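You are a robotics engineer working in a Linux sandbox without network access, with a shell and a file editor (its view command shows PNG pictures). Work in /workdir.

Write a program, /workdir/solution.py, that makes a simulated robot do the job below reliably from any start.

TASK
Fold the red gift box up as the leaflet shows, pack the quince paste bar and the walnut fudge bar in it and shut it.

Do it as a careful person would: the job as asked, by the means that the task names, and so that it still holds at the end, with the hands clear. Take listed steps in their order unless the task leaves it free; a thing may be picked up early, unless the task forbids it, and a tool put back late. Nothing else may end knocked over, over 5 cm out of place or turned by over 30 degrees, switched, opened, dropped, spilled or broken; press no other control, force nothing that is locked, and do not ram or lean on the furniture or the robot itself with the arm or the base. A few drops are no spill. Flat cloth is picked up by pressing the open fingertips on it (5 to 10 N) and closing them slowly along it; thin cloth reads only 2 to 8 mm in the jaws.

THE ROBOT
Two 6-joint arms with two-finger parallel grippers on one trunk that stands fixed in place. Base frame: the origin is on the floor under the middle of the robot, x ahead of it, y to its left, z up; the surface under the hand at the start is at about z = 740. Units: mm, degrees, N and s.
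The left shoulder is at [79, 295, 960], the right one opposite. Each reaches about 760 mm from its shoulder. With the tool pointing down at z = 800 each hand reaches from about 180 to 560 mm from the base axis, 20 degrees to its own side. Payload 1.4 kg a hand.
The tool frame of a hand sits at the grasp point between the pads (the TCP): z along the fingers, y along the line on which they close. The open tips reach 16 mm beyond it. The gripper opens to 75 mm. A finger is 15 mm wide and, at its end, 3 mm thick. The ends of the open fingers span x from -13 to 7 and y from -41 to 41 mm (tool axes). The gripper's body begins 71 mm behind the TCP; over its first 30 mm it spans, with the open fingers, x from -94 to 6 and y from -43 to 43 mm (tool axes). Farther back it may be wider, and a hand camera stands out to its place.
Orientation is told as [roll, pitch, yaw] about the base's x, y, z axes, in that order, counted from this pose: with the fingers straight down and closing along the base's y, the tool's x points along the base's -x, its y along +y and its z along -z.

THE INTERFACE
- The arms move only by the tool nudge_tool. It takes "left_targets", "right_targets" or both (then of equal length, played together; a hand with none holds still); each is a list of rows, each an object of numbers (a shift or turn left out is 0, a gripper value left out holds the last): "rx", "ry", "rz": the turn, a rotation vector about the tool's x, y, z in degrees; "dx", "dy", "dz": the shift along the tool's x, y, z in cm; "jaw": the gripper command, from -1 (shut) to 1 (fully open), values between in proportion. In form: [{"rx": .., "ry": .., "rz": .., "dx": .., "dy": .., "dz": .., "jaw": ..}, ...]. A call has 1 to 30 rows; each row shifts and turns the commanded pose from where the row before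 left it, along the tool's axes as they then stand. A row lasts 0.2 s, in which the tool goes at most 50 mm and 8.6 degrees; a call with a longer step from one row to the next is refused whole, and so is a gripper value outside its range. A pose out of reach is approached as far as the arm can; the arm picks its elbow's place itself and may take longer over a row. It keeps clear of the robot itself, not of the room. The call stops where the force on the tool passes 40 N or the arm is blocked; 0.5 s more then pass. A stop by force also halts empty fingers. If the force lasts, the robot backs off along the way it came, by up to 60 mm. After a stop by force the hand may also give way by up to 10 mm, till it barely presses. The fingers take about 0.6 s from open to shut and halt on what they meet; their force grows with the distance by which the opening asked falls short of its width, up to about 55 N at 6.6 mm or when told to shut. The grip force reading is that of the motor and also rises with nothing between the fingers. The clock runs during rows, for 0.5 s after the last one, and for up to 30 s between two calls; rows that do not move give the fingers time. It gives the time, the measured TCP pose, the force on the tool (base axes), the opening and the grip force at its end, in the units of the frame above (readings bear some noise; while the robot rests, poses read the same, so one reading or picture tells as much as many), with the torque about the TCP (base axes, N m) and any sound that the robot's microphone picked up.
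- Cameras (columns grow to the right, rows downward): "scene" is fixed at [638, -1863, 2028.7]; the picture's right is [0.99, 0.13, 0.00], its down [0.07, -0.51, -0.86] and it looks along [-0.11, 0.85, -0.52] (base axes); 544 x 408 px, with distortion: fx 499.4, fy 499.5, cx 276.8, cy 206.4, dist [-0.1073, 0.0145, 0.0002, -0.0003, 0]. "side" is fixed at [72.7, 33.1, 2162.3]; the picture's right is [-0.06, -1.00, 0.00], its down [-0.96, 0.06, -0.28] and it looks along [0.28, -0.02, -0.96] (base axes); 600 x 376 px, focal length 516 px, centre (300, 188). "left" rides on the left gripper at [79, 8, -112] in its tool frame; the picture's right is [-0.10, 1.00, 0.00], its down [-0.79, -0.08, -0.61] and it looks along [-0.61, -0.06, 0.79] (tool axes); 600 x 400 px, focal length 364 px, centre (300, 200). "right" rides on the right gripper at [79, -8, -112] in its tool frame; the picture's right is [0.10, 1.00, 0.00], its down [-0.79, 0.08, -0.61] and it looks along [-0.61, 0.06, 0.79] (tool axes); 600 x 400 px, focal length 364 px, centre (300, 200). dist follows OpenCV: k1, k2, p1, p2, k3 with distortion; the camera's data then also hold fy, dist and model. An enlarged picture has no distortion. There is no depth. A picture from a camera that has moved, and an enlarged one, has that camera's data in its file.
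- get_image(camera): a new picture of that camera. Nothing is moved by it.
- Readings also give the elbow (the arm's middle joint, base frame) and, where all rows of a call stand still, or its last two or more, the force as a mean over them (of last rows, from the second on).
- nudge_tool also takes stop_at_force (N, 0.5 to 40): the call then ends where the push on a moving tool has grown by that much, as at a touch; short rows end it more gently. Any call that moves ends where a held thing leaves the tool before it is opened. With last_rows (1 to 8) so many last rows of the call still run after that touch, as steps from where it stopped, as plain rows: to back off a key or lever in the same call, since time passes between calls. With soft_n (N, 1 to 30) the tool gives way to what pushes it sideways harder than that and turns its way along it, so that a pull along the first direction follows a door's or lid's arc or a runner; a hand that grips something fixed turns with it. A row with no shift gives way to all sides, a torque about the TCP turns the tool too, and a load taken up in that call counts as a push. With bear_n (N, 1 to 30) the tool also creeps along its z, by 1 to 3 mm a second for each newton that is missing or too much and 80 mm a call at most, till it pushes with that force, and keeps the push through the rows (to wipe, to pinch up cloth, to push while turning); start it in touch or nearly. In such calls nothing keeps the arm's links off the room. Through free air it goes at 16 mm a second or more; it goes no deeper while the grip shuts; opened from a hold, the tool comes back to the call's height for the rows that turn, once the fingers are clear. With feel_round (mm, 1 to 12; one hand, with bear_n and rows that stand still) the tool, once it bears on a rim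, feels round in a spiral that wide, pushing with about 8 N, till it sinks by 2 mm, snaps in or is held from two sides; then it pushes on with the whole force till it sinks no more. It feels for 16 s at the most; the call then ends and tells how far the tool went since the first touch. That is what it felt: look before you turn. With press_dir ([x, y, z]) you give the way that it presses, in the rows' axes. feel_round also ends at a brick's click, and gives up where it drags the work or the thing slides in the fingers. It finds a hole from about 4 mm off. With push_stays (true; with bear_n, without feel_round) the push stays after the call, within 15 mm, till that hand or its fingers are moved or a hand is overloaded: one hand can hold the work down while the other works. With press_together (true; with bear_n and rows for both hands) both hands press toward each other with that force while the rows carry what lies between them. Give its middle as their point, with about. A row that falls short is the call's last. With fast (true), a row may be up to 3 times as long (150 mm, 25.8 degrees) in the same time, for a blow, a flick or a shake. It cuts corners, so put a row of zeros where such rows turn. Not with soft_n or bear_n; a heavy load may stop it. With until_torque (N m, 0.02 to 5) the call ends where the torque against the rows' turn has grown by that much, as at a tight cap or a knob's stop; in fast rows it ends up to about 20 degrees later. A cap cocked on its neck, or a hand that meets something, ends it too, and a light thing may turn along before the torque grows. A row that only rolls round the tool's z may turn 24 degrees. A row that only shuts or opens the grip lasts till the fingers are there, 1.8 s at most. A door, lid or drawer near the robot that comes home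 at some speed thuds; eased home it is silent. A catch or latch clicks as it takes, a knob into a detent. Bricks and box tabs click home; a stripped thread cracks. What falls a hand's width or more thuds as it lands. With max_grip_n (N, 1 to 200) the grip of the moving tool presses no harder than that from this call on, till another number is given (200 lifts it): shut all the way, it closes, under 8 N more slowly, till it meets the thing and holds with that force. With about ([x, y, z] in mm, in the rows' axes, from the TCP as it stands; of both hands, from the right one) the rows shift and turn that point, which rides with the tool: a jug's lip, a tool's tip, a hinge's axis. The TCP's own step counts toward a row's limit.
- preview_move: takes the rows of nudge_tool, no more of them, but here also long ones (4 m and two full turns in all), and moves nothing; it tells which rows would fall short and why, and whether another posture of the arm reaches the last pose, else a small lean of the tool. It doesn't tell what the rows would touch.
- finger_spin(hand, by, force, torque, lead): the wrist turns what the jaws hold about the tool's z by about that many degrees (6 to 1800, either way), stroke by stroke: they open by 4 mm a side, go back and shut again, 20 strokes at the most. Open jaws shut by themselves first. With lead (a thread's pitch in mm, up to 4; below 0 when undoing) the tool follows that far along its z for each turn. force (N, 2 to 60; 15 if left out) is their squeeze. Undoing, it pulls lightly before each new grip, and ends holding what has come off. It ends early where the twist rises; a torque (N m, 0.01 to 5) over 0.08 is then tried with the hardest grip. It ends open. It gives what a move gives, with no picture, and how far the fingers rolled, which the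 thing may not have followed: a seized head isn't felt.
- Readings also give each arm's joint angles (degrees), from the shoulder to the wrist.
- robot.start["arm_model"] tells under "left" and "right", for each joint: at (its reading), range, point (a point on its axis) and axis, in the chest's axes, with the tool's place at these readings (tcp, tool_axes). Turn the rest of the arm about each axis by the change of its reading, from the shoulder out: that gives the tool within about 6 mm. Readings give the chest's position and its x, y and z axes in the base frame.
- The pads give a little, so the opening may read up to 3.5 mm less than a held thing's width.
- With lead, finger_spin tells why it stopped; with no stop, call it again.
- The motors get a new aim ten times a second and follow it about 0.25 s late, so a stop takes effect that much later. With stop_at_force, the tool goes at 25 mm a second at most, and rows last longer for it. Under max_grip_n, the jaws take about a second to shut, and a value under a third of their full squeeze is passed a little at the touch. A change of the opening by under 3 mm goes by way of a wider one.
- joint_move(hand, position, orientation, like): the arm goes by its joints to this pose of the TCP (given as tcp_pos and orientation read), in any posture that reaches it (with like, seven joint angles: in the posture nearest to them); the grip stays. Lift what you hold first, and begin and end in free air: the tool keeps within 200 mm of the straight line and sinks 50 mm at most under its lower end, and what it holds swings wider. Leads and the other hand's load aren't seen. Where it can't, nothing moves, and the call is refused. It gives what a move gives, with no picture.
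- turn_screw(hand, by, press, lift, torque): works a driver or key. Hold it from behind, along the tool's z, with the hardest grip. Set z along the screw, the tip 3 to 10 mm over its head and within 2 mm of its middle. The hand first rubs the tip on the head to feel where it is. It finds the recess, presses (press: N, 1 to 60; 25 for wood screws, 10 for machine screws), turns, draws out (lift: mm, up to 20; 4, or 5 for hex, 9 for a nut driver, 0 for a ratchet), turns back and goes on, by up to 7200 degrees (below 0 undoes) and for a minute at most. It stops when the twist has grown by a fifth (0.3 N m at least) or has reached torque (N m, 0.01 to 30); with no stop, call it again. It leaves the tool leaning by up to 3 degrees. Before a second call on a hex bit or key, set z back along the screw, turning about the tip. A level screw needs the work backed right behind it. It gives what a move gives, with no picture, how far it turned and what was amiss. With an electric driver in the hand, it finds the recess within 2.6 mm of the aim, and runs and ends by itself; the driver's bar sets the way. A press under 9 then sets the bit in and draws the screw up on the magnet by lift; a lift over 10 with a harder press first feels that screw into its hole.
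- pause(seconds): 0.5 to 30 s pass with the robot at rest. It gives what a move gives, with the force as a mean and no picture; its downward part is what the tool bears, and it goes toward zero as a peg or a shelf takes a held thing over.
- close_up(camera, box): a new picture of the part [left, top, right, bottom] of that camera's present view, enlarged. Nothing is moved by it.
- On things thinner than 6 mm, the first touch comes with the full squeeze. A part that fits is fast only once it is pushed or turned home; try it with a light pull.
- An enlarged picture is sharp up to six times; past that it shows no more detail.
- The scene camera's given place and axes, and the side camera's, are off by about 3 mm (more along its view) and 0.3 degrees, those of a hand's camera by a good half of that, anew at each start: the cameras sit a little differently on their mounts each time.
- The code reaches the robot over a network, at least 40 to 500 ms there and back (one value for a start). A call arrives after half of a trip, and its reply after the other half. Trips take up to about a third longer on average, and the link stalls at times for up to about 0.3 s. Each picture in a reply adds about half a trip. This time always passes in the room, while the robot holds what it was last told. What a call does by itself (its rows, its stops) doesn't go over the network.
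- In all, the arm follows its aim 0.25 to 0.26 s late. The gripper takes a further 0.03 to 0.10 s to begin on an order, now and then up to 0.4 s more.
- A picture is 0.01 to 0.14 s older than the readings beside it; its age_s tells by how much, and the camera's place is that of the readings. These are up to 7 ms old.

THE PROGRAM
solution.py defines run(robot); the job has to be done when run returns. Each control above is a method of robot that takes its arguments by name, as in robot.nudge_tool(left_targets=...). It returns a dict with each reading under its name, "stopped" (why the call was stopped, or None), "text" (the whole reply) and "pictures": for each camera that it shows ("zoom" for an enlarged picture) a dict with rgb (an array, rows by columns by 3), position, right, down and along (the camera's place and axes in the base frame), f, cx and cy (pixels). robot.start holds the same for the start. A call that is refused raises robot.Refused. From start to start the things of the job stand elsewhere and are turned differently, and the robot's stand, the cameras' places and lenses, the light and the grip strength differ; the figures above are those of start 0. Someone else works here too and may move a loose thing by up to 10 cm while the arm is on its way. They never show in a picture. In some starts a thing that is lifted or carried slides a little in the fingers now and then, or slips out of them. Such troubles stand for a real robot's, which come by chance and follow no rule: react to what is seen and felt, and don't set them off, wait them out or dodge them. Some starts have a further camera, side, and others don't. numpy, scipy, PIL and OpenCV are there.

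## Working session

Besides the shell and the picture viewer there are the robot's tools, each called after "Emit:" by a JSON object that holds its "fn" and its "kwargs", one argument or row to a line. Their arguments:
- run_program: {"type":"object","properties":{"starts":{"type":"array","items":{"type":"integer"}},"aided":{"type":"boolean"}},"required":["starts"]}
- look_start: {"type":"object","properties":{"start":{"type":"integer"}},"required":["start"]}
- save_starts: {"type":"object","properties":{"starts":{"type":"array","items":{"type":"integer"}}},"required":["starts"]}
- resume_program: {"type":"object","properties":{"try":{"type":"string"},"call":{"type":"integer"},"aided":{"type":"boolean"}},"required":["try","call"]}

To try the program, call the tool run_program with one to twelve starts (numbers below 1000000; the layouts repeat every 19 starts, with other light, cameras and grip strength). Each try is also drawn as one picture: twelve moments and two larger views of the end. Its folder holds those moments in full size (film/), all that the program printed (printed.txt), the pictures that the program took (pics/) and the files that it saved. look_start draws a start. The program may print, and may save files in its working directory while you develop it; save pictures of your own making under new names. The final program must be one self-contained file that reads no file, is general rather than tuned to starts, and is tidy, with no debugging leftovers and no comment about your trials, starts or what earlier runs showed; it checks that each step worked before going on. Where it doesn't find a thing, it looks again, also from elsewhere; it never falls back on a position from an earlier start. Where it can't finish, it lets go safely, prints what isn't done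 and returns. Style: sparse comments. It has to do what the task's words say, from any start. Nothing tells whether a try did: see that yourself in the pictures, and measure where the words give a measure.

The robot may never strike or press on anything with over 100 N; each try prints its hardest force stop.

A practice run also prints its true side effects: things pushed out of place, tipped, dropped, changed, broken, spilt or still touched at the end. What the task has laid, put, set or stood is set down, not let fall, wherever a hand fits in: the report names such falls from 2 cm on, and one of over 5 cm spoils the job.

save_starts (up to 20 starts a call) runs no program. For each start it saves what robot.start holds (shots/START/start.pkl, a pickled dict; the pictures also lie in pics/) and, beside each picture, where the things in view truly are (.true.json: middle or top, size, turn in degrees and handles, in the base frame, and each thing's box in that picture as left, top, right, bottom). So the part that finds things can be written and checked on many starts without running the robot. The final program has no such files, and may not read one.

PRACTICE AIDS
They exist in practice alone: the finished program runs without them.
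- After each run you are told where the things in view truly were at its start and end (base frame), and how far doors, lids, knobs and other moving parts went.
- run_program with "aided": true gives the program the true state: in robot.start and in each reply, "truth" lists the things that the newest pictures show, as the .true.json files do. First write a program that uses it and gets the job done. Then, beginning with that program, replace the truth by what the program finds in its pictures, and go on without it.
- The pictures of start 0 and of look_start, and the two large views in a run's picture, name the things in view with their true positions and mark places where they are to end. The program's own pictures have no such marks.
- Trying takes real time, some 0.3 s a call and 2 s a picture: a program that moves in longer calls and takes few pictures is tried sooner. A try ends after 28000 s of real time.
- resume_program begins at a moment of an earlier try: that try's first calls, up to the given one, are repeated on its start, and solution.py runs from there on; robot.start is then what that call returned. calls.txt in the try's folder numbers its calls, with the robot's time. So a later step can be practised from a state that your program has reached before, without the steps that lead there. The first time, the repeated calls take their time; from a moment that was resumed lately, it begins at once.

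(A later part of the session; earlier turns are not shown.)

View /tmp/s208.png

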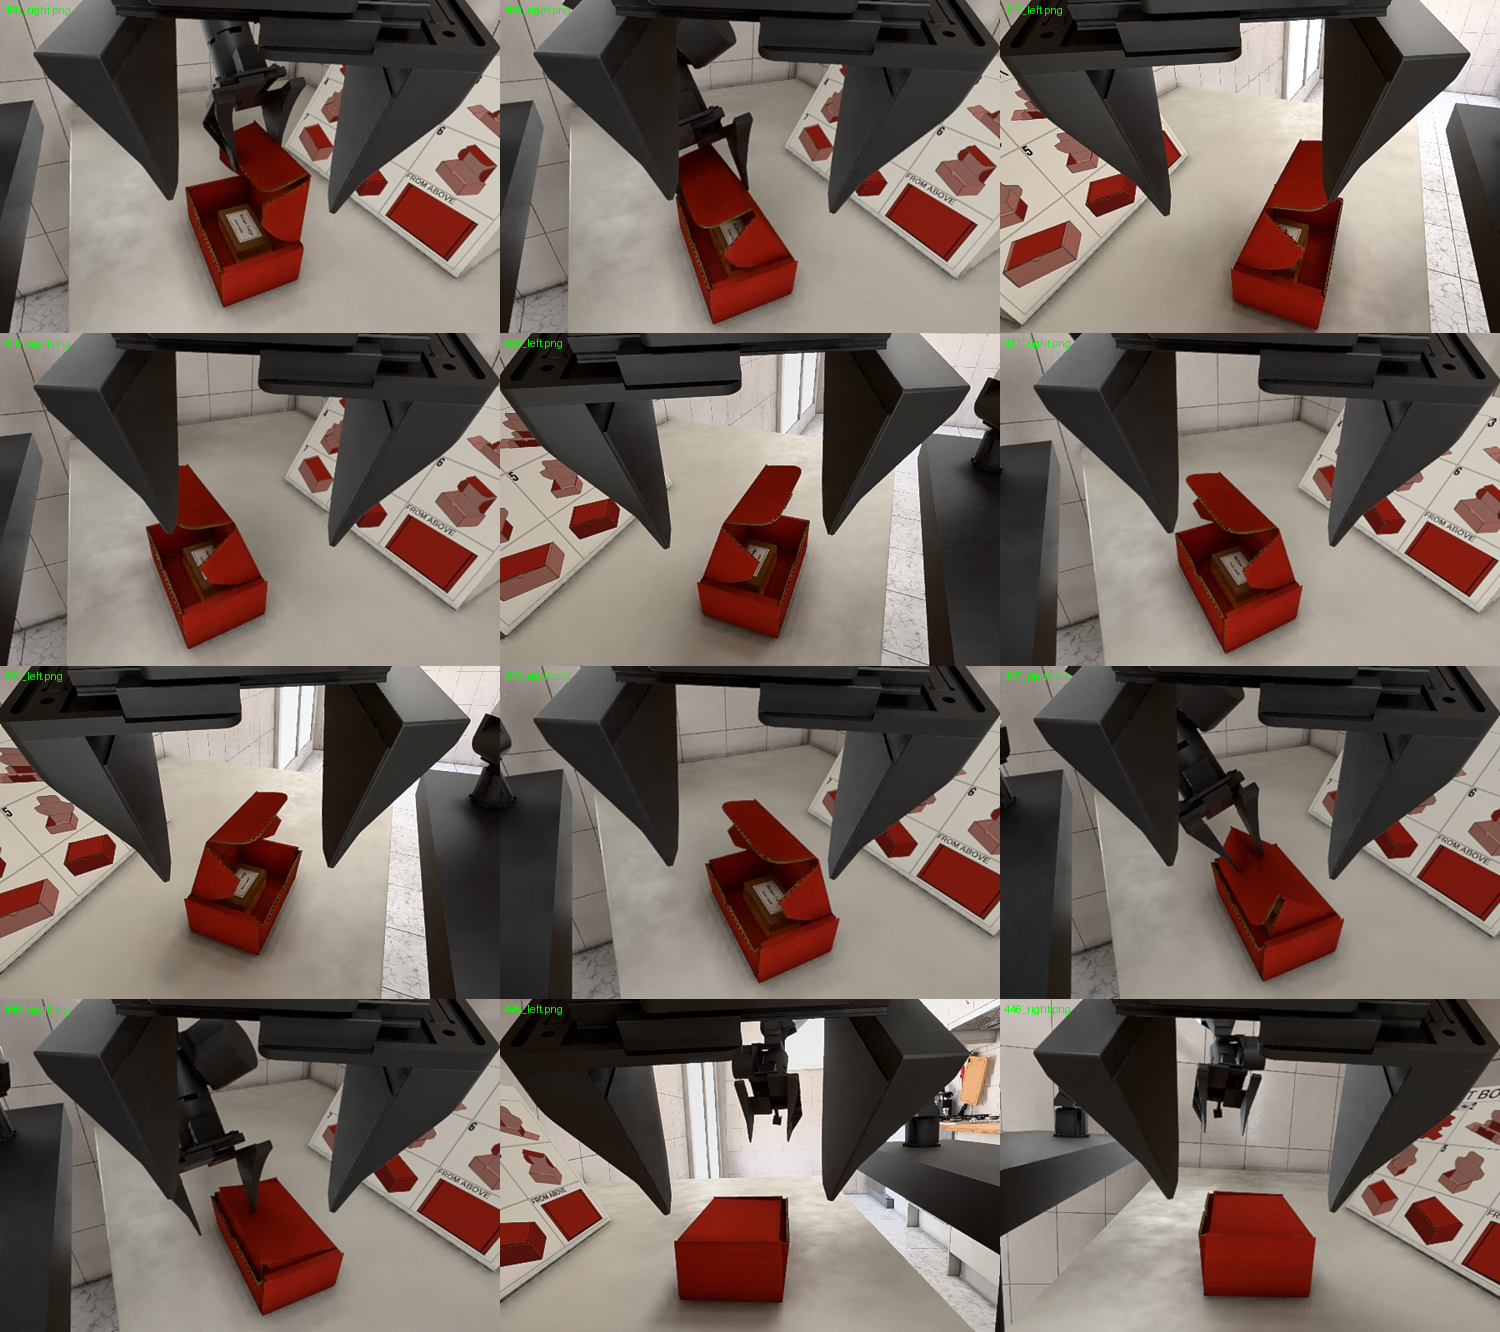

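Emit:
{"fn": "run_program", "kwargs": {
  "starts": [210,211,212,213,214,215,216,217,218]
}}

```text
start 210: the program ran to its end; ended at 916 s after 389 calls; force stops 1, the hardest at 40 N; side effects: none; picture: runs/104_start210/film.png
truly, at the start (base frame, mm): red gift box middle [463.0, 173.0, 741.0], turned -92.0 degrees; quince paste bar middle [502.0, 527.0, 749.0], turned -118.0 degrees; red gift box inside top [467.0, 173.0, 743.0], turned -92.0 degrees; walnut fudge bar middle [557.0, -298.0, 749.0], turned 82.0 degrees; red gift box left front ear middle [383.0, 286.0, 741.0], turned to -0.0 degrees (shut 90.0, open 0.0); red gift box left inner wall middle [472.0, 365.0, 741.0], turned to 0.0 degrees (shut 90.0, open 0.0); red gift box left wall top middle [470.0, 330.0, 741.0], turned to 0.0 degrees (shut 90.0, open 0.0); red gift box left outer wall middle [469.0, 294.0, 741.0], turned to -0.0 degrees (shut 90.0, open 0.0); red gift box front wall middle [377.0, 177.0, 741.0], turned to 0.0 degrees (shut 90.0, open 0.0)
truly, at the end (base frame, mm): red gift box middle [417.0, 8.0, 741.0], turned -86.0 degrees; quince paste bar middle [425.0, 13.0, 752.0], turned 96.0 degrees; red gift box inside top [421.0, 8.0, 743.0], turned -86.0 degrees; walnut fudge bar middle [428.0, 5.0, 771.0], turned -86.0 degrees; red gift box right wall top middle [423.0, -77.0, 807.0], turned to 82.0 degrees (shut 90.0, open 0.0); red gift box left wall top middle [410.0, 93.0, 807.0], turned to 83.0 degrees (shut 90.0, open 0.0); red gift box right front ear middle [390.0, -79.0, 775.0], turned to 89.5 degrees (shut 90.0, open 0.0); red gift box right outer wall middle [423.0, -80.0, 774.0], turned to 89.6 degrees (shut 90.0, open 0.0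); red gift box left outer wall middle [410.0, 96.0, 774.0], turned to 89.6 degrees (shut 90.0, open 0.0); red gift box right inner wall middle [422.0, -73.0, 775.0], turned to 97.4 degrees (shut 90.0, open 0.0); red gift box right lid wing middle [423.0, -69.0, 780.0], turned to 89.9 degrees (shut 90.0, open 0.0); red gift box left front ear middle [377.0, 91.0, 775.0], turned to 89.4 degrees (shut 90.0, open 0.0); red gift box left inner wall middle [411.0, 89.0, 775.0], turned to 96.3 degrees (shut 90.0, open 0.0); red gift box left lid wing middle [412.0, 85.0, 780.0], turned to 90.3 degrees (shut 90.0, open 0.0); red gift box left back ear middle [440.0, 95.0, 772.0], turned to 89.5 degrees (shut 90.0, open 0.0); red gift box right back ear middle [452.0, -75.0, 772.0], turned to 89.5 degrees (shut 90.0, open 0.0)
truly, parts that move: red gift box left front ear turns from 90 (shut) to 0 (open) degrees: -0 at the start, -33.2 to 158.3 on the way, 89.4 at the end; red gift box left inner wall turns from 90 (shut) to 0 (open) degrees: 0 at the start, 0 to 110.3 on the way, 96.3 at the end; red gift box left wall top turns from 90 (shut) to 0 (open) degrees: 0 at the start, 0 to 98.3 on the way, 83 at the end; red gift box left outer wall turns from 90 (shut) to 0 (open) degrees: -0 at the start, -0 to 90.4 on the way, 89.6 at the end; red gift box front wall turns from 90 (shut) to 0 (open) degrees: 0 at the start, 0 to 148.3 on the way, 84.7 at the end; red gift box left back ear turns from 90 (shut) to 0 (open) degrees: 0 at the start, -27.9 to 149.2 on the way, 89.5 at the end; red gift box right front ear turns from 90 (shut) to 0 (open) degrees: -0 at the start, -33.2 to 156.3 on the way, 89.5 at the end; red gift box back wall turns from 90 (shut) to 0 (open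) degrees: -0 at the start, -0.3 to 147 on the way, 91.2 at the end
Starting over: stopped in row 4 (right hand): the force on the tool passed its limit at 40 N (the readings are from after the stop); the commanded pose is now the measured one
The box is folded, packed and shut.

start 211: the program ran to its end; ended at 741 s after 333 calls; force stops 0; side effects: none; picture: runs/104_start211/film.png
truly, at the start (base frame, mm): red gift box middle [497.0, 45.0, 741.0], turned -157.0 degrees; quince paste bar middle [515.0, 239.0, 749.0], turned -14.0 degrees; red gift box inside top [499.0, 41.0, 743.0], turned -157.0 degrees; walnut fudge bar middle [487.0, -376.0, 749.0], turned 42.0 degrees
truly, at the end (base frame, mm): red gift box middle [436.0, -6.0, 741.0], turned -88.0 degrees; quince paste bar middle [445.0, -2.0, 752.0], turned -88.0 degrees; red gift box inside top [440.0, -6.0, 743.0], turned -88.0 degrees; walnut fudge bar middle [445.0, -5.0, 771.0], turned 90.0 degrees; red gift box left wall top middle [434.0, 79.0, 807.0], turned to 84.1 degrees (shut 90.0, open 0.0); red gift box right wall top middle [439.0, -91.0, 806.0], turned to 92.6 degrees (shut 90.0, open 0.0); red gift box left outer wall middle [434.0, 82.0, 774.0], turned to 89.6 degrees (shut 90.0, open 0.0); red gift box right outer wall middle [439.0, -95.0, 774.0], turned to 89.6 degrees (shut 90.0, open 0.0); red gift box left front ear middle [401.0, 78.0, 774.0], turned to 89.4 degrees (shut 90.0, open 0.0); red gift box right front ear middle [406.0, -92.0, 774.0], turned to 89.4 degrees (shut 90.0, open 0.0); red gift box left inner wall middle [434.0, 75.0, 775.0], turned to 95.2 degrees (shut 90.0, open 0.0); red gift box left lid wing middle [435.0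, 71.0, 780.0], turned to 89.5 degrees (shut 90.0, open 0.0); red gift box right inner wall middle [439.0, -87.0, 774.0], turned to 86.7 degrees (shut 90.0, open 0.0); red gift box right lid wing middle [440.0, -83.0, 780.0], turned to 89.2 degrees (shut 90.0, open 0.0); red gift box left back ear middle [463.0, 80.0, 772.0], turned to 89.5 degrees (shut 90.0, open 0.0); red gift box right back ear middle [468.0, -90.0, 772.0], turned to 89.5 degrees (shut 90.0, open 0.0)
truly, parts that move: red gift box right lid wing turns from 90 (shut) to 0 (open) degrees: 0 at the start, 0 to 153.8 on the way, 89.2 at the end; red gift box right front ear turns from 90 (shut) to 0 (open) degrees: -0 at the start, -35.5 to 148.9 on the way, 89.4 at the end; red gift box front wall turns from 90 (shut) to 0 (open) degrees: 0 at the start, 0 to 148.9 on the way, 85.4 at the end; red gift box right back ear turns from 90 (shut) to 0 (open) degrees: 0 at the start, -28.6 to 147.5 on the way, 89.5 at the end; red gift box right inner wall turns from 90 (shut) to 0 (open) degrees: 0 at the start, 0 to 109.5 on the way, 86.7 at the end; red gift box left front ear turns from 90 (shut) to 0 (open) degrees: -0 at the start, -35.5 to 156.6 on the way, 89.4 at the end; red gift box right wall top turns from 90 (shut) to 0 (open) degrees: 0 at the start, 0 to 98.6 on the way, 92.6 at the end; red gift box tuck flap turns from 90 (shut) to 0 (open) degrees: -0 at the start, -4.3 to 128.9 on the way, 88.1 at the end
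The box is folded, packed and shut.

start 212: the program ran to its end; ended at 813 s after 348 calls; force stops 0; side effects: none; picture: runs/104_start212/film.png
truly, at the start (base frame, mm): red gift box middle [427.0, -131.0, 741.0], turned -100.0 degrees; quince paste bar middle [458.0, 297.0, 749.0], turned 46.0 degrees; red gift box inside top [431.0, -131.0, 743.0], turned -100.0 degrees; walnut fudge bar middle [523.0, -435.0, 749.0], turned -40.0 degrees; red gift box right front ear middle [324.0, -223.0, 741.0], turned to -0.0 degrees (shut 90.0, open 0.0); red gift box right outer wall middle [405.0, -250.0, 741.0], turned to -0.0 degrees (shut 90.0, open 0.0); red gift box right wall top middle [399.0, -285.0, 741.0], turned to 0.0 degrees (shut 90.0, open 0.0); red gift box right inner wall middle [393.0, -320.0, 741.0], turned to 0.0 degrees (shut 90.0, open 0.0); red gift box front wall middle [342.0, -116.0, 741.0], turned to 0.0 degrees (shut 90.0, open 0.0); red gift box right back ear middle [491.0, -253.0, 741.0], turned to 0.0 degrees (shut 90.0, open 0.0); red gift box back wall middle [512.0, -146.0, 741.0], turned to -0.0 degrees (shut 90.0, open 0.0); red gift box left front ear middle [362.0, -9.0, 741.0], turned to -0.0 degrees (shut 90.0, open 0.0); red gift box right lid wing middle [578.0, -260.0, 741.0], turned to 0.0 degrees (shut 90.0, open 0.0); red gift box left outer wall middle [448.0, -12.0, 741.0], turned to -0.0 degrees (shut 90.0, open 0.0); red gift box lid middle [595.0, -161.0, 741.0], turned to -0.0 degrees (shut 90.0, open 0.0); red gift box left back ear middle [530.0, -39.0, 741.0], turned to 0.0 degrees (shut 90.0, open 0.0)
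truly, at the end (base frame, mm): red gift box middle [419.0, -10.0, 741.0], turned -93.0 degrees; quince paste bar middle [423.0, -9.0, 752.0], turned -92.0 degrees; red gift box inside top [423.0, -11.0, 743.0], turned -93.0 degrees; walnut fudge bar middle [419.0, -11.0, 771.0], turned 87.0 degrees; red gift box right wall top middle [415.0, -96.0, 807.0], turned to 81.1 degrees (shut 90.0, open 0.0); red gift box left wall top middle [424.0, 75.0, 807.0], turned to 81.2 degrees (shut 90.0, open 0.0); red gift box right outer wall middle [415.0, -99.0, 774.0], turned to 89.6 degrees (shut 90.0, open 0.0); red gift box right front ear middle [382.0, -94.0, 774.0], turned to 89.5 degrees (shut 90.0, open 0.0); red gift box left outer wall middle [424.0, 78.0, 774.0], turned to 89.6 degrees (shut 90.0, open 0.0); red gift box left front ear middle [391.0, 76.0, 774.0], turned to 89.5 degrees (shut 90.0, open 0.0); red gift box right inner wall middle [415.0, -92.0, 776.0], turned to 98.2 degrees (shut 90.0, open 0.0); red gift box right lid wing middle [417.0, -88.0, 780.0], turned to 89.7 degrees (shut 90.0, open 0.0); red gift box left inner wall middle [423.0, 71.0, 776.0], turned to 98.1 degrees (shut 90.0, open 0.0); red gift box left lid wing middle [424.0, 67.0, 780.0], turned to 89.1 degrees (shut 90.0, open 0.0); red gift box left back ear middle [453.0, 73.0, 772.0], turned to 89.5 degrees (shut 90.0, open 0.0); red gift box lid middle [419.0, -10.0, 804.0], turned to 91.4 degrees (shut 90.0, open 0.0)
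truly, parts that move: red gift box right front ear turns from 90 (shut) to 0 (open) degrees: -0 at the start, -25.2 to 156.2 on the way, 89.5 at the end; red gift box right outer wall turns from 90 (shut) to 0 (open) degrees: -0 at the start, -0 to 90 on the way, 89.6 at the end; red gift box right wall top turns from 90 (shut) to 0 (open) degrees: 0 at the start, -0.7 to 97.8 on the way, 81.1 at the end; red gift box right inner wall turns from 90 (shut) to 0 (open) degrees: 0 at the start, -0.5 to 111.4 on the way, 98.2 at the end; red gift box front wall turns from 90 (shut) to 0 (open) degrees: 0 at the start, 0 to 145.6 on the way, 85.4 at the end; red gift box right back ear turns from 90 (shut) to 0 (open) degrees: 0 at the start, -60.5 to 153.1 on the way, 89.5 at the end; red gift box back wall turns from 90 (shut) to 0 (open) degrees: -0 at the start, -0.3 to 155.7 on the way, 91.2 at the end; red gift box left front ear turns from 90 (shut) to 0 (open) degrees: -0 at the start, -25.2 to 158.7 on the way, 89.5 at the end
The box is folded, packed and shut.

start 213: the program ran to its end; ended at 818 s after 323 calls; force stops 0; side effects: none; picture: runs/104_start213/film.png
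truly, at the start (base frame, mm): red gift box middle [434.0, -36.0, 741.0], turned -34.0 degrees; quince paste bar middle [452.0, 294.0, 749.0], turned -84.0 degrees; red gift box inside top [436.0, -33.0, 743.0], turned -34.0 degrees; walnut fudge bar middle [475.0, -403.0, 749.0], turned -110.0 degrees; red gift box left wall top middle [304.0, 52.0, 741.0], turned to 0.0 degrees (shut 90.0, open 0.0); red gift box left inner wall middle [275.0, 72.0, 741.0], turned to 0.0 degrees (shut 90.0, open 0.0); red gift box left back ear middle [392.0, 95.0, 741.0], turned to 0.0 degrees (shut 90.0, open 0.0); red gift box left outer wall middle [334.0, 32.0, 741.0], turned to -0.0 degrees (shut 90.0, open 0.0); red gift box left lid wing middle [447.0, 162.0, 741.0], turned to 0.0 degrees (shut 90.0, open 0.0); red gift box left front ear middle [296.0, -45.0, 741.0], turned to -0.0 degrees (shut 90.0, open 0.0); red gift box back wall middle [483.0, 35.0, 741.0], turned to -0.0 degrees (shut 90.0, open 0.0); red gift box front wall middle [385.0, -108.0, 741.0], turned to 0.0 degrees (shut 90.0, open 0.0); red gift box lid middle [531.0, 105.0, 741.0], turned to -0.0 degrees (shut 90.0, open 0.0); red gift box right front ear middle [476.0, -168.0, 741.0], turned to -0.0 degrees (shut 90.0, open 0.0); red gift box tuck flap middle [577.0, 172.0, 741.0], turned to -0.0 degrees (shut 90.0, open 0.0); red gift box right back ear middle [572.0, -28.0, 741.0], turned to 0.0 degrees (shut 90.0, open 0.0)
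truly, at the end (base frame, mm): red gift box middle [431.0, 1.0, 741.0], turned -91.0 degrees; red gift box inside top [435.0, 0.0, 743.0], turned -91.0 degrees; walnut fudge bar middle [435.0, 10.0, 771.0], turned 87.0 degrees; red gift box right wall top middle [430.0, -85.0, 807.0], turned to 80.9 degrees (shut 90.0, open 0.0); red gift box left wall top middle [433.0, 86.0, 807.0], turned to 80.1 degrees (shut 90.0, open 0.0); red gift box right outer wall middle [430.0, -88.0, 774.0], turned to 89.6 degrees (shut 90.0, open 0.0); red gift box right front ear middle [397.0, -84.0, 775.0], turned to 89.5 degrees (shut 90.0, open 0.0); red gift box left front ear middle [400.0, 86.0, 775.0], turned to 89.5 degrees (shut 90.0, open 0.0); red gift box left outer wall middle [433.0, 89.0, 774.0], turned to 89.7 degrees (shut 90.0, open 0.0); red gift box right inner wall middle [430.0, -81.0, 776.0], turned to 98.4 degrees (shut 90.0, open 0.0); red gift box right lid wing middle [431.0, -76.0, 780.0], turned to 90.0 degrees (shut 90.0, open 0.0); red gift box left inner wall middle [433.0, 82.0, 776.0], turned to 99.2 degrees (shut 90.0, open 0.0); red gift box right back ear middle [459.0, -85.0, 772.0], turned to 89.5 degrees (shut 90.0, open 0.0); red gift box left back ear middle [463.0, 85.0, 772.0], turned to 89.5 degrees (shut 90.0, open 0.0); red gift box lid middle [432.0, 1.0, 804.0], turned to 91.4 degrees (shut 90.0, open 0.0); red gift box tuck flap middle [380.0, 2.0, 773.0], turned to 88.1 degrees (shut 90.0, open 0.0)
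truly, parts that move: red gift box left wall top turns from 90 (shut) to 0 (open) degrees: 0 at the start, 0 to 99.1 on the way, 80.1 at the end; red gift box left inner wall turns from 90 (shut) to 0 (open) degrees: 0 at the start, 0 to 110 on the way, 99.2 at the end; red gift box left back ear turns from 90 (shut) to 0 (open) degrees: 0 at the start, -32.5 to 149.1 on the way, 89.5 at the end; red gift box left outer wall turns from 90 (shut) to 0 (open) degrees: -0 at the start, -0 to 90.4 on the way, 89.7 at the end; red gift box left lid wing turns from 90 (shut) to 0 (open) degrees: 0 at the start, -0.1 to 153.7 on the way, 90.2 at the end; red gift box left front ear turns from 90 (shut) to 0 (open) degrees: -0 at the start, -30.3 to 162.2 on the way, 89.5 at the end; red gift box back wall turns from 90 (shut) to 0 (open) degrees: -0 at the start, -0.3 to 148.2 on the way, 91.2 at the end; red gift box front wall turns from 90 (shut) to 0 (open) degrees: 0 at the start, 0 to 147.7 on the way, 84.9 at the end
The box is folded, packed and shut.

start 214: the program ran to its end; ended at 755 s after 331 calls; force stops 1, the hardest at 40 N; side effects: none; picture: runs/104_start214/film.png
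truly, at the start (base frame, mm): red gift box middle [426.0, 27.0, 741.0], turned -126.0 degrees; quince paste bar middle [376.0, 271.0, 749.0], turned 133.0 degrees; red gift box inside top [429.0, 24.0, 743.0], turned -126.0 degrees; walnut fudge bar middle [431.0, -426.0, 749.0], turned 148.0 degrees; red gift box front wall middle [356.0, 77.0, 741.0], turned to 0.0 degrees (shut 90.0, open 0.0); red gift box right inner wall middle [313.0, -129.0, 741.0], turned to 0.0 degrees (shut 90.0, open 0.0); red gift box right wall top middle [334.0, -100.0, 741.0], turned to 0.0 degrees (shut 90.0, open 0.0); red gift box right front ear middle [293.0, -11.0, 741.0], turned to -0.0 degrees (shut 90.0, open 0.0); red gift box right back ear middle [431.0, -111.0, 741.0], turned to 0.0 degrees (shut 90.0, open 0.0); red gift box right outer wall middle [355.0, -71.0, 741.0], turned to -0.0 degrees (shut 90.0, open 0.0); red gift box left front ear middle [421.0, 165.0, 741.0], turned to -0.0 degrees (shut 90.0, open 0.0); red gift box right lid wing middle [505.0, -156.0, 741.0], turned to 0.0 degrees (shut 90.0, open 0.0); red gift box left outer wall middle [497.0, 125.0, 741.0], turned to -0.0 degrees (shut 90.0, open 0.0); red gift box left wall top middle [518.0, 154.0, 741.0], turned to 0.0 degrees (shut 90.0, open 0.0); red gift box back wall middle [496.0, -24.0, 741.0], turned to -0.0 degrees (shut 90.0, open 0.0); red gift box left inner wall middle [539.0, 182.0, 741.0], turned to 0.0 degrees (shut 90.0, open 0.0)
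truly, at the end (base frame, mm): red gift box middle [423.0, -11.0, 741.0], turned -88.0 degrees; quince paste bar middle [435.0, -7.0, 752.0], turned 92.0 degrees; red gift box inside top [427.0, -11.0, 743.0], turned -88.0 degrees; walnut fudge bar middle [430.0, -8.0, 771.0], turned -88.0 degrees; red gift box right wall top middle [426.0, -96.0, 807.0], turned to 83.1 degrees (shut 90.0, open 0.0); red gift box left wall top middle [419.0, 74.0, 807.0], turned to 80.6 degrees (shut 90.0, open 0.0); red gift box right outer wall middle [427.0, -99.0, 774.0], turned to 89.6 degrees (shut 90.0, open 0.0); red gift box right front ear middle [395.0, -97.0, 774.0], turned to 89.5 degrees (shut 90.0, open 0.0); red gift box left outer wall middle [419.0, 78.0, 774.0], turned to 89.6 degrees (shut 90.0, open 0.0); red gift box left front ear middle [388.0, 73.0, 774.0], turned to 89.5 degrees (shut 90.0, open 0.0); red gift box right inner wall middle [426.0, -92.0, 775.0], turned to 96.2 degrees (shut 90.0, open 0.0); red gift box right lid wing middle [427.0, -88.0, 780.0], turned to 89.6 degrees (shut 90.0, open 0.0); red gift box left inner wall middle [420.0, 71.0, 776.0], turned to 98.7 degrees (shut 90.0, open 0.0); red gift box left lid wing middle [421.0, 66.0, 780.0], turned to 90.6 degrees (shut 90.0, open 0.0); red gift box left back ear middle [449.0, 76.0, 772.0], turned to 89.5 degrees (shut 90.0, open 0.0); red gift box right back ear middle [456.0, -95.0, 772.0], turned to 89.5 degrees (shut 90.0, open 0.0)
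truly, parts that move: red gift box front wall turns from 90 (shut) to 0 (open) degrees: 0 at the start, 0 to 151.7 on the way, 87 at the end; red gift box right inner wall turns from 90 (shut) to 0 (open) degrees: 0 at the start, 0 to 110.8 on the way, 96.2 at the end; red gift box right wall top turns from 90 (shut) to 0 (open) degrees: 0 at the start, -0.1 to 98.7 on the way, 83.1 at the end; red gift box right front ear turns from 90 (shut) to 0 (open) degrees: -0 at the start, -46.8 to 149.3 on the way, 89.5 at the end; red gift box right back ear turns from 90 (shut) to 0 (open) degrees: 0 at the start, -30.2 to 147.5 on the way, 89.5 at the end; red gift box right outer wall turns from 90 (shut) to 0 (open) degrees: -0 at the start, -0 to 90 on the way, 89.6 at the end; red gift box left front ear turns from 90 (shut) to 0 (open) degrees: -0 at the start, -46.8 to 164.3 on the way, 89.5 at the end; red gift box right lid wing turns from 90 (shut) to 0 (open) degrees: 0 at the start, 0 to 152.9 on the way, 89.6 at the end
Starting over: stopped in row 7 (right hand): the force on the tool passed its limit at 40 N (the readings are from after the stop); the commanded pose is now the measured one
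The box is folded, packed and shut.

start 215: the program ran to its end; ended at 828 s after 331 calls; force stops 0; side effects: none; picture: runs/104_start215/film.png
truly, at the start (base frame, mm): red gift box middle [448.0, 165.0, 741.0], turned -122.0 degrees; quince paste bar middle [643.0, 390.0, 749.0], turned -72.0 degrees; red gift box inside top [451.0, 163.0, 743.0], turned -122.0 degrees; walnut fudge bar middle [502.0, -162.0, 749.0], turned 150.0 degrees; red gift box left front ear middle [432.0, 302.0, 741.0], turned to -0.0 degrees (shut 90.0, open 0.0); red gift box left inner wall middle [548.0, 329.0, 741.0], turned to 0.0 degrees (shut 90.0, open 0.0); red gift box front wall middle [374.0, 210.0, 741.0], turned to 0.0 degrees (shut 90.0, open 0.0); red gift box left wall top middle [530.0, 299.0, 741.0], turned to 0.0 degrees (shut 90.0, open 0.0)
truly, at the end (base frame, mm): red gift box middle [429.0, -7.0, 741.0], turned -89.0 degrees; quince paste bar middle [436.0, -7.0, 752.0], turned 92.0 degrees; red gift box inside top [433.0, -7.0, 743.0], turned -89.0 degrees; walnut fudge bar middle [432.0, -10.0, 771.0], turned -93.0 degrees; red gift box left wall top middle [428.0, 78.0, 807.0], turned to 80.1 degrees (shut 90.0, open 0.0); red gift box right wall top middle [430.0, -93.0, 807.0], turned to 82.7 degrees (shut 90.0, open 0.0); red gift box left outer wall middle [428.0, 81.0, 774.0], turned to 89.7 degrees (shut 90.0, open 0.0); red gift box left front ear middle [395.0, 77.0, 774.0], turned to 89.5 degrees (shut 90.0, open 0.0); red gift box right front ear middle [398.0, -93.0, 774.0], turned to 89.5 degrees (shut 90.0, open 0.0); red gift box right outer wall middle [430.0, -96.0, 774.0], turned to 89.6 degrees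 (shut 90.0, open 0.0); red gift box left inner wall middle [428.0, 74.0, 776.0], turned to 99.1 degrees (shut 90.0, open 0.0); red gift box left lid wing middle [429.0, 70.0, 780.0], turned to 89.9 degrees (shut 90.0, open 0.0); red gift box right inner wall middle [430.0, -89.0, 775.0], turned to 96.6 degrees (shut 90.0, open 0.0); red gift box right lid wing middle [431.0, -85.0, 780.0], turned to 89.4 degrees (shut 90.0, open 0.0); red gift box left back ear middle [457.0, 78.0, 772.0], turned to 89.5 degrees (shut 90.0, open 0.0); red gift box right back ear middle [460.0, -92.0, 772.0], turned to 89.5 degrees (shut 90.0, open 0.0)
truly, parts that move: red gift box left front ear turns from 90 (shut) to 0 (open) degrees: -0 at the start, -31.8 to 158 on the way, 89.5 at the end; red gift box left inner wall turns from 90 (shut) to 0 (open) degrees: 0 at the start, 0 to 110.3 on the way, 99.1 at the end; red gift box front wall turns from 90 (shut) to 0 (open) degrees: 0 at the start, 0 to 148 on the way, 85.6 at the end; red gift box left wall top turns from 90 (shut) to 0 (open) degrees: 0 at the start, 0 to 98.1 on the way, 80.1 at the end; red gift box left outer wall turns from 90 (shut) to 0 (open) degrees: -0 at the start, -0 to 90 on the way, 89.7 at the end; red gift box right front ear turns from 90 (shut) to 0 (open) degrees: -0 at the start, -31.8 to 151.6 on the way, 89.5 at the end; red gift box right outer wall turns from 90 (shut) to 0 (open) degrees: -0 at the start, -0 to 89.9 on the way, 89.6 at the end; red gift box left back ear turns from 90 (shut) to 0 (open) degrees: 0 at the start, -27.7 to 148 on the way, 89.5 at the end
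The box is folded, packed and shut.

start 216: the program ran to its end; ended at 797 s after 331 calls; force stops 0; side effects: none; picture: runs/104_start216/film.png
truly, at the start (base frame, mm): red gift box middle [501.0, 68.0, 741.0], turned 128.0 degrees; quince paste bar middle [561.0, 396.0, 749.0], turned -19.0 degrees; red gift box inside top [498.0, 65.0, 743.0], turned 128.0 degrees; walnut fudge bar middle [568.0, -261.0, 749.0], turned 50.0 degrees; red gift box right inner wall middle [382.0, 219.0, 741.0], turned to 0.0 degrees (shut 90.0, open 0.0); red gift box right wall top middle [404.0, 191.0, 741.0], turned to 0.0 degrees (shut 90.0, open 0.0); red gift box right outer wall middle [426.0, 163.0, 741.0], turned to -0.0 degrees (shut 90.0, open 0.0); red gift box right back ear middle [367.0, 101.0, 741.0], turned to 0.0 degrees (shut 90.0, open 0.0); red gift box right front ear middle [501.0, 206.0, 741.0], turned to -0.0 degrees (shut 90.0, open 0.0); red gift box right lid wing middle [304.0, 41.0, 741.0], turned to -0.0 degrees (shut 90.0, open 0.0); red gift box back wall middle [433.0, 14.0, 741.0], turned to -0.0 degrees (shut 90.0, open 0.0); red gift box lid middle [366.0, -38.0, 741.0], turned to -0.0 degrees (shut 90.0, open 0.0); red gift box front wall middle [569.0, 121.0, 741.0], turned to 0.0 degrees (shut 90.0, open 0.0); red gift box tuck flap middle [302.0, -88.0, 741.0], turned to -0.0 degrees (shut 90.0, open 0.0); red gift box left back ear middle [501.0, -70.0, 741.0], turned to 0.0 degrees (shut 90.0, open 0.0); red gift box left outer wall middle [576.0, -28.0, 741.0], turned to -0.0 degrees (shut 90.0, open 0.0)
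truly, at the end (base frame, mm): red gift box middle [447.0, -6.0, 741.0], turned -89.0 degrees; quince paste bar middle [457.0, -6.0, 752.0], turned -86.0 degrees; red gift box inside top [451.0, -6.0, 743.0], turned -89.0 degrees; walnut fudge bar middle [448.0, -6.0, 771.0], turned 91.0 degrees; red gift box right wall top middle [448.0, -91.0, 806.0], turned to 93.1 degrees (shut 90.0, open 0.0); red gift box left wall top middle [446.0, 79.0, 807.0], turned to 82.0 degrees (shut 90.0, open 0.0); red gift box right outer wall middle [448.0, -94.0, 774.0], turned to 89.6 degrees (shut 90.0, open 0.0); red gift box right front ear middle [414.0, -91.0, 775.0], turned to 89.4 degrees (shut 90.0, open 0.0); red gift box right lid wing middle [449.0, -83.0, 780.0], turned to 89.1 degrees (shut 90.0, open 0.0); red gift box right inner wall middle [447.0, -87.0, 774.0], turned to 86.2 degrees (shut 90.0, open 0.0); red gift box left outer wall middle [445.0, 83.0, 774.0], turned to 89.6 degrees (shut 90.0, open 0.0); red gift box right back ear middle [477.0, -91.0, 772.0], turned to 89.5 degrees (shut 90.0, open 0.0); red gift box left front ear middle [412.0, 79.0, 775.0], turned to 89.5 degrees (shut 90.0, open 0.0); red gift box left inner wall middle [446.0, 75.0, 775.0], turned to 97.3 degrees (shut 90.0, open 0.0); red gift box left lid wing middle [447.0, 71.0, 780.0], turned to 89.1 degrees (shut 90.0, open 0.0); red gift box left back ear middle [475.0, 79.0, 772.0], turned to 89.5 degrees (shut 90.0, open 0.0)
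truly, parts that move: red gift box right inner wall turns from 90 (shut) to 0 (open) degrees: 0 at the start, -0.1 to 111 on the way, 86.2 at the end; red gift box right wall top turns from 90 (shut) to 0 (open) degrees: 0 at the start, 0 to 95.1 on the way, 93.1 at the end; red gift box right outer wall turns from 90 (shut) to 0 (open) degrees: -0 at the start, -4.1 to 90.5 on the way, 89.6 at the end; red gift box right back ear turns from 90 (shut) to 0 (open) degrees: 0 at the start, -39.7 to 159.5 on the way, 89.5 at the end; red gift box right front ear turns from 90 (shut) to 0 (open) degrees: -0 at the start, -19.2 to 152.2 on the way, 89.4 at the end; red gift box right lid wing turns from 90 (shut) to 0 (open) degrees: -0 at the start, -0 to 156.2 on the way, 89.1 at the end; red gift box back wall turns from 90 (shut) to 0 (open) degrees: -0 at the start, -0.3 to 149.8 on the way, 91.2 at the end; red gift box lid turns from 90 (shut) to 0 (open) degrees: -0 at the start, -13.8 to 91.4 on the way, 91.4 at the end
The box is folded, packed and shut.

start 217: the program ran to its end; ended at 748 s after 320 calls; force stops 0; side effects: none; picture: runs/104_start217/film.png
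truly, at the start (base frame, mm): red gift box middle [459.0, -5.0, 741.0], turned 138.0 degrees; quince paste bar middle [347.0, 443.0, 749.0], turned 88.0 degrees; red gift box inside top [456.0, -8.0, 743.0], turned 138.0 degrees; walnut fudge bar middle [284.0, -345.0, 749.0], turned 162.0 degrees; red gift box lid middle [345.0, -134.0, 741.0], turned to -0.0 degrees (shut 90.0, open 0.0); red gift box right lid wing middle [270.0, -67.0, 741.0], turned to 0.0 degrees (shut 90.0, open 0.0); red gift box tuck flap middle [291.0, -194.0, 741.0], turned to -0.0 degrees (shut 90.0, open 0.0); red gift box back wall middle [401.0, -70.0, 741.0], turned to -0.0 degrees (shut 90.0, open 0.0); red gift box right back ear middle [321.0, 3.0, 741.0], turned to 0.0 degrees (shut 90.0, open 0.0); red gift box right inner wall middle [315.0, 122.0, 741.0], turned to 0.0 degrees (shut 90.0, open 0.0); red gift box right wall top middle [341.0, 99.0, 741.0], turned to 0.0 degrees (shut 90.0, open 0.0); red gift box left lid wing middle [421.0, -201.0, 741.0], turned to 0.0 degrees (shut 90.0, open 0.0); red gift box right outer wall middle [368.0, 75.0, 741.0], turned to -0.0 degrees (shut 90.0, open 0.0); red gift box left back ear middle [484.0, -141.0, 741.0], turned to 0.0 degrees (shut 90.0, open 0.0); red gift box right front ear middle [434.0, 131.0, 741.0], turned to -0.0 degrees (shut 90.0, open 0.0); red gift box left outer wall middle [550.0, -85.0, 741.0], turned to -0.0 degrees (shut 90.0, open 0.0)
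truly, at the end (base frame, mm): red gift box middle [427.0, -11.0, 741.0], turned -90.0 degrees; quince paste bar middle [435.0, -8.0, 752.0], turned -88.0 degrees; red gift box inside top [431.0, -11.0, 743.0], turned -90.0 degrees; walnut fudge bar middle [435.0, -7.0, 771.0], turned -90.0 degrees; red gift box right wall top middle [428.0, -96.0, 807.0], turned to 80.1 degrees (shut 90.0, open 0.0); red gift box left wall top middle [427.0, 74.0, 807.0], turned to 80.5 degrees (shut 90.0, open 0.0); red gift box right outer wall middle [428.0, -100.0, 774.0], turned to 89.7 degrees (shut 90.0, open 0.0); red gift box left outer wall middle [427.0, 77.0, 774.0], turned to 89.6 degrees (shut 90.0, open 0.0); red gift box right front ear middle [395.0, -96.0, 774.0], turned to 89.5 degrees (shut 90.0, open 0.0); red gift box left front ear middle [395.0, 74.0, 774.0], turned to 89.5 degrees (shut 90.0, open 0.0); red gift box right inner wall middle [428.0, -93.0, 776.0], turned to 99.2 degrees (shut 90.0, open 0.0); red gift box right lid wing middle [428.0, -88.0, 782.0], turned to 89.9 degrees (shut 90.0, open 0.0); red gift box left inner wall middle [427.0, 70.0, 776.0], turned to 98.7 degrees (shut 90.0, open 0.0); red gift box left lid wing middle [428.0, 66.0, 782.0], turned to 90.1 degrees (shut 90.0, open 0.0); red gift box left back ear middle [457.0, 74.0, 772.0], turned to 89.5 degrees (shut 90.0, open 0.0); red gift box right back ear middle [457.0, -96.0, 772.0], turned to 89.5 degrees (shut 90.0, open 0.0)
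truly, parts that move: red gift box lid turns from 90 (shut) to 0 (open) degrees: -0 at the start, -13.4 to 91.4 on the way, 89.9 at the end; red gift box right lid wing turns from 90 (shut) to 0 (open) degrees: 0 at the start, 0 to 153.3 on the way, 89.9 at the end; red gift box tuck flap turns from 90 (shut) to 0 (open) degrees: -0 at the start, -2.6 to 134.6 on the way, 89.5 at the end; red gift box back wall turns from 90 (shut) to 0 (open) degrees: -0 at the start, -0.3 to 149 on the way, 91.1 at the end; red gift box right back ear turns from 90 (shut) to 0 (open) degrees: 0 at the start, -36.4 to 154.8 on the way, 89.5 at the end; red gift box right inner wall turns from 90 (shut) to 0 (open) degrees: 0 at the start, 0 to 110.6 on the way, 99.2 at the end; red gift box right wall top turns from 90 (shut) to 0 (open) degrees: 0 at the start, 0 to 98 on the way, 80.1 at the end; red gift box left lid wing turns from 90 (shut) to 0 (open) degrees: 0 at the start, 0 to 153.8 on the way, 90.1 at the end
The box is folded, packed and shut.

start 218: the program ran to its end; ended at 868 s after 359 calls; force stops 0; side effects: none; picture: runs/104_start218/film.png
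truly, at the start (base frame, mm): red gift box middle [361.0, 122.0, 741.0], turned -64.0 degrees; quince paste bar middle [380.0, 521.0, 749.0], turned 173.0 degrees; red gift box inside top [365.0, 123.0, 743.0], turned -64.0 degrees; walnut fudge bar middle [328.0, -154.0, 749.0], turned -80.0 degrees; red gift box left wall top middle [293.0, 263.0, 741.0], turned to 0.0 degrees (shut 90.0, open 0.0); red gift box left inner wall middle [278.0, 295.0, 741.0], turned to 0.0 degrees (shut 90.0, open 0.0); red gift box right front ear middle [332.0, -13.0, 741.0], turned to -0.0 degrees (shut 90.0, open 0.0); red gift box front wall middle [284.0, 84.0, 741.0], turned to 0.0 degrees (shut 90.0, open 0.0); red gift box left back ear middle [391.0, 257.0, 741.0], turned to 0.0 degrees (shut 90.0, open 0.0); red gift box left outer wall middle [309.0, 230.0, 741.0], turned to -0.0 degrees (shut 90.0, open 0.0); red gift box left lid wing middle [472.0, 287.0, 741.0], turned to 0.0 degrees (shut 90.0, open 0.0); red gift box right outer wall middle [414.0, 13.0, 741.0], turned to -0.0 degrees (shut 90.0, open 0.0); red gift box left front ear middle [237.0, 182.0, 741.0], turned to -0.0 degrees (shut 90.0, open 0.0); red gift box right wall top middle [430.0, -20.0, 741.0], turned to 0.0 degrees (shut 90.0, open 0.0); red gift box back wall middle [439.0, 159.0, 741.0], turned to -0.0 degrees (shut 90.0, open 0.0); red gift box right inner wall middle [445.0, -51.0, 741.0], turned to 0.0 degrees (shut 90.0, open 0.0)
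truly, at the end (base frame, mm): red gift box middle [435.0, -6.0, 741.0], turned -92.0 degrees; quince paste bar middle [441.0, -5.0, 752.0], turned 89.0 degrees; walnut fudge bar middle [444.0, -6.0, 771.0], turned -96.0 degrees; red gift box right wall top middle [433.0, -92.0, 806.0], turned to 92.7 degrees (shut 90.0, open 0.0); red gift box left wall top middle [437.0, 79.0, 807.0], turned to 84.0 degrees (shut 90.0, open 0.0); red gift box right outer wall middle [433.0, -95.0, 774.0], turned to 89.6 degrees (shut 90.0, open 0.0); red gift box right front ear middle [400.0, -91.0, 775.0], turned to 89.4 degrees (shut 90.0, open 0.0); red gift box right inner wall middle [433.0, -88.0, 774.0], turned to 86.7 degrees (shut 90.0, open 0.0); red gift box right lid wing middle [434.0, -83.0, 780.0], turned to 91.6 degrees (shut 90.0, open 0.0); red gift box left front ear middle [404.0, 80.0, 775.0], turned to 89.5 degrees (shut 90.0, open 0.0); red gift box left outer wall middle [437.0, 82.0, 774.0], turned to 89.6 degrees (shut 90.0, open 0.0); red gift box right back ear middle [462.0, -92.0, 772.0], turned to 89.5 degrees (shut 90.0, open 0.0); red gift box left inner wall middle [437.0, 75.0, 775.0], turned to 95.3 degrees (shut 90.0, open 0.0); red gift box left lid wing middle [438.0, 71.0, 780.0], turned to 89.1 degrees (shut 90.0, open 0.0); red gift box left back ear middle [467.0, 78.0, 772.0], turned to 89.5 degrees (shut 90.0, open 0.0); red gift box lid middle [435.0, -6.0, 804.0], turned to 91.4 degrees (shut 90.0, open 0.0)
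truly, parts that move: red gift box left wall top turns from 90 (shut) to 0 (open) degrees: 0 at the start, -0.7 to 96.8 on the way, 84 at the end; red gift box left inner wall turns from 90 (shut) to 0 (open) degrees: 0 at the start, -0.6 to 110.2 on the way, 95.3 at the end; red gift box right front ear turns from 90 (shut) to 0 (open) degrees: -0 at the start, -27.9 to 156.4 on the way, 89.4 at the end; red gift box front wall turns from 90 (shut) to 0 (open) degrees: 0 at the start, 0 to 147.2 on the way, 84.5 at the end; red gift box left back ear turns from 90 (shut) to 0 (open) degrees: 0 at the start, -27.1 to 145.4 on the way, 89.5 at the end; red gift box left outer wall turns from 90 (shut) to 0 (open) degrees: -0 at the start, -0 to 89.9 on the way, 89.6 at the end; red gift box left lid wing turns from 90 (shut) to 0 (open) degrees: 0 at the start, 0 to 152.1 on the way, 89.1 at the end; red gift box right outer wall turns from 90 (shut) to 0 (open) degrees: -0 at the start, -0 to 90.4 on the way, 89.6 at the end
The box is folded, packed and shut.
```

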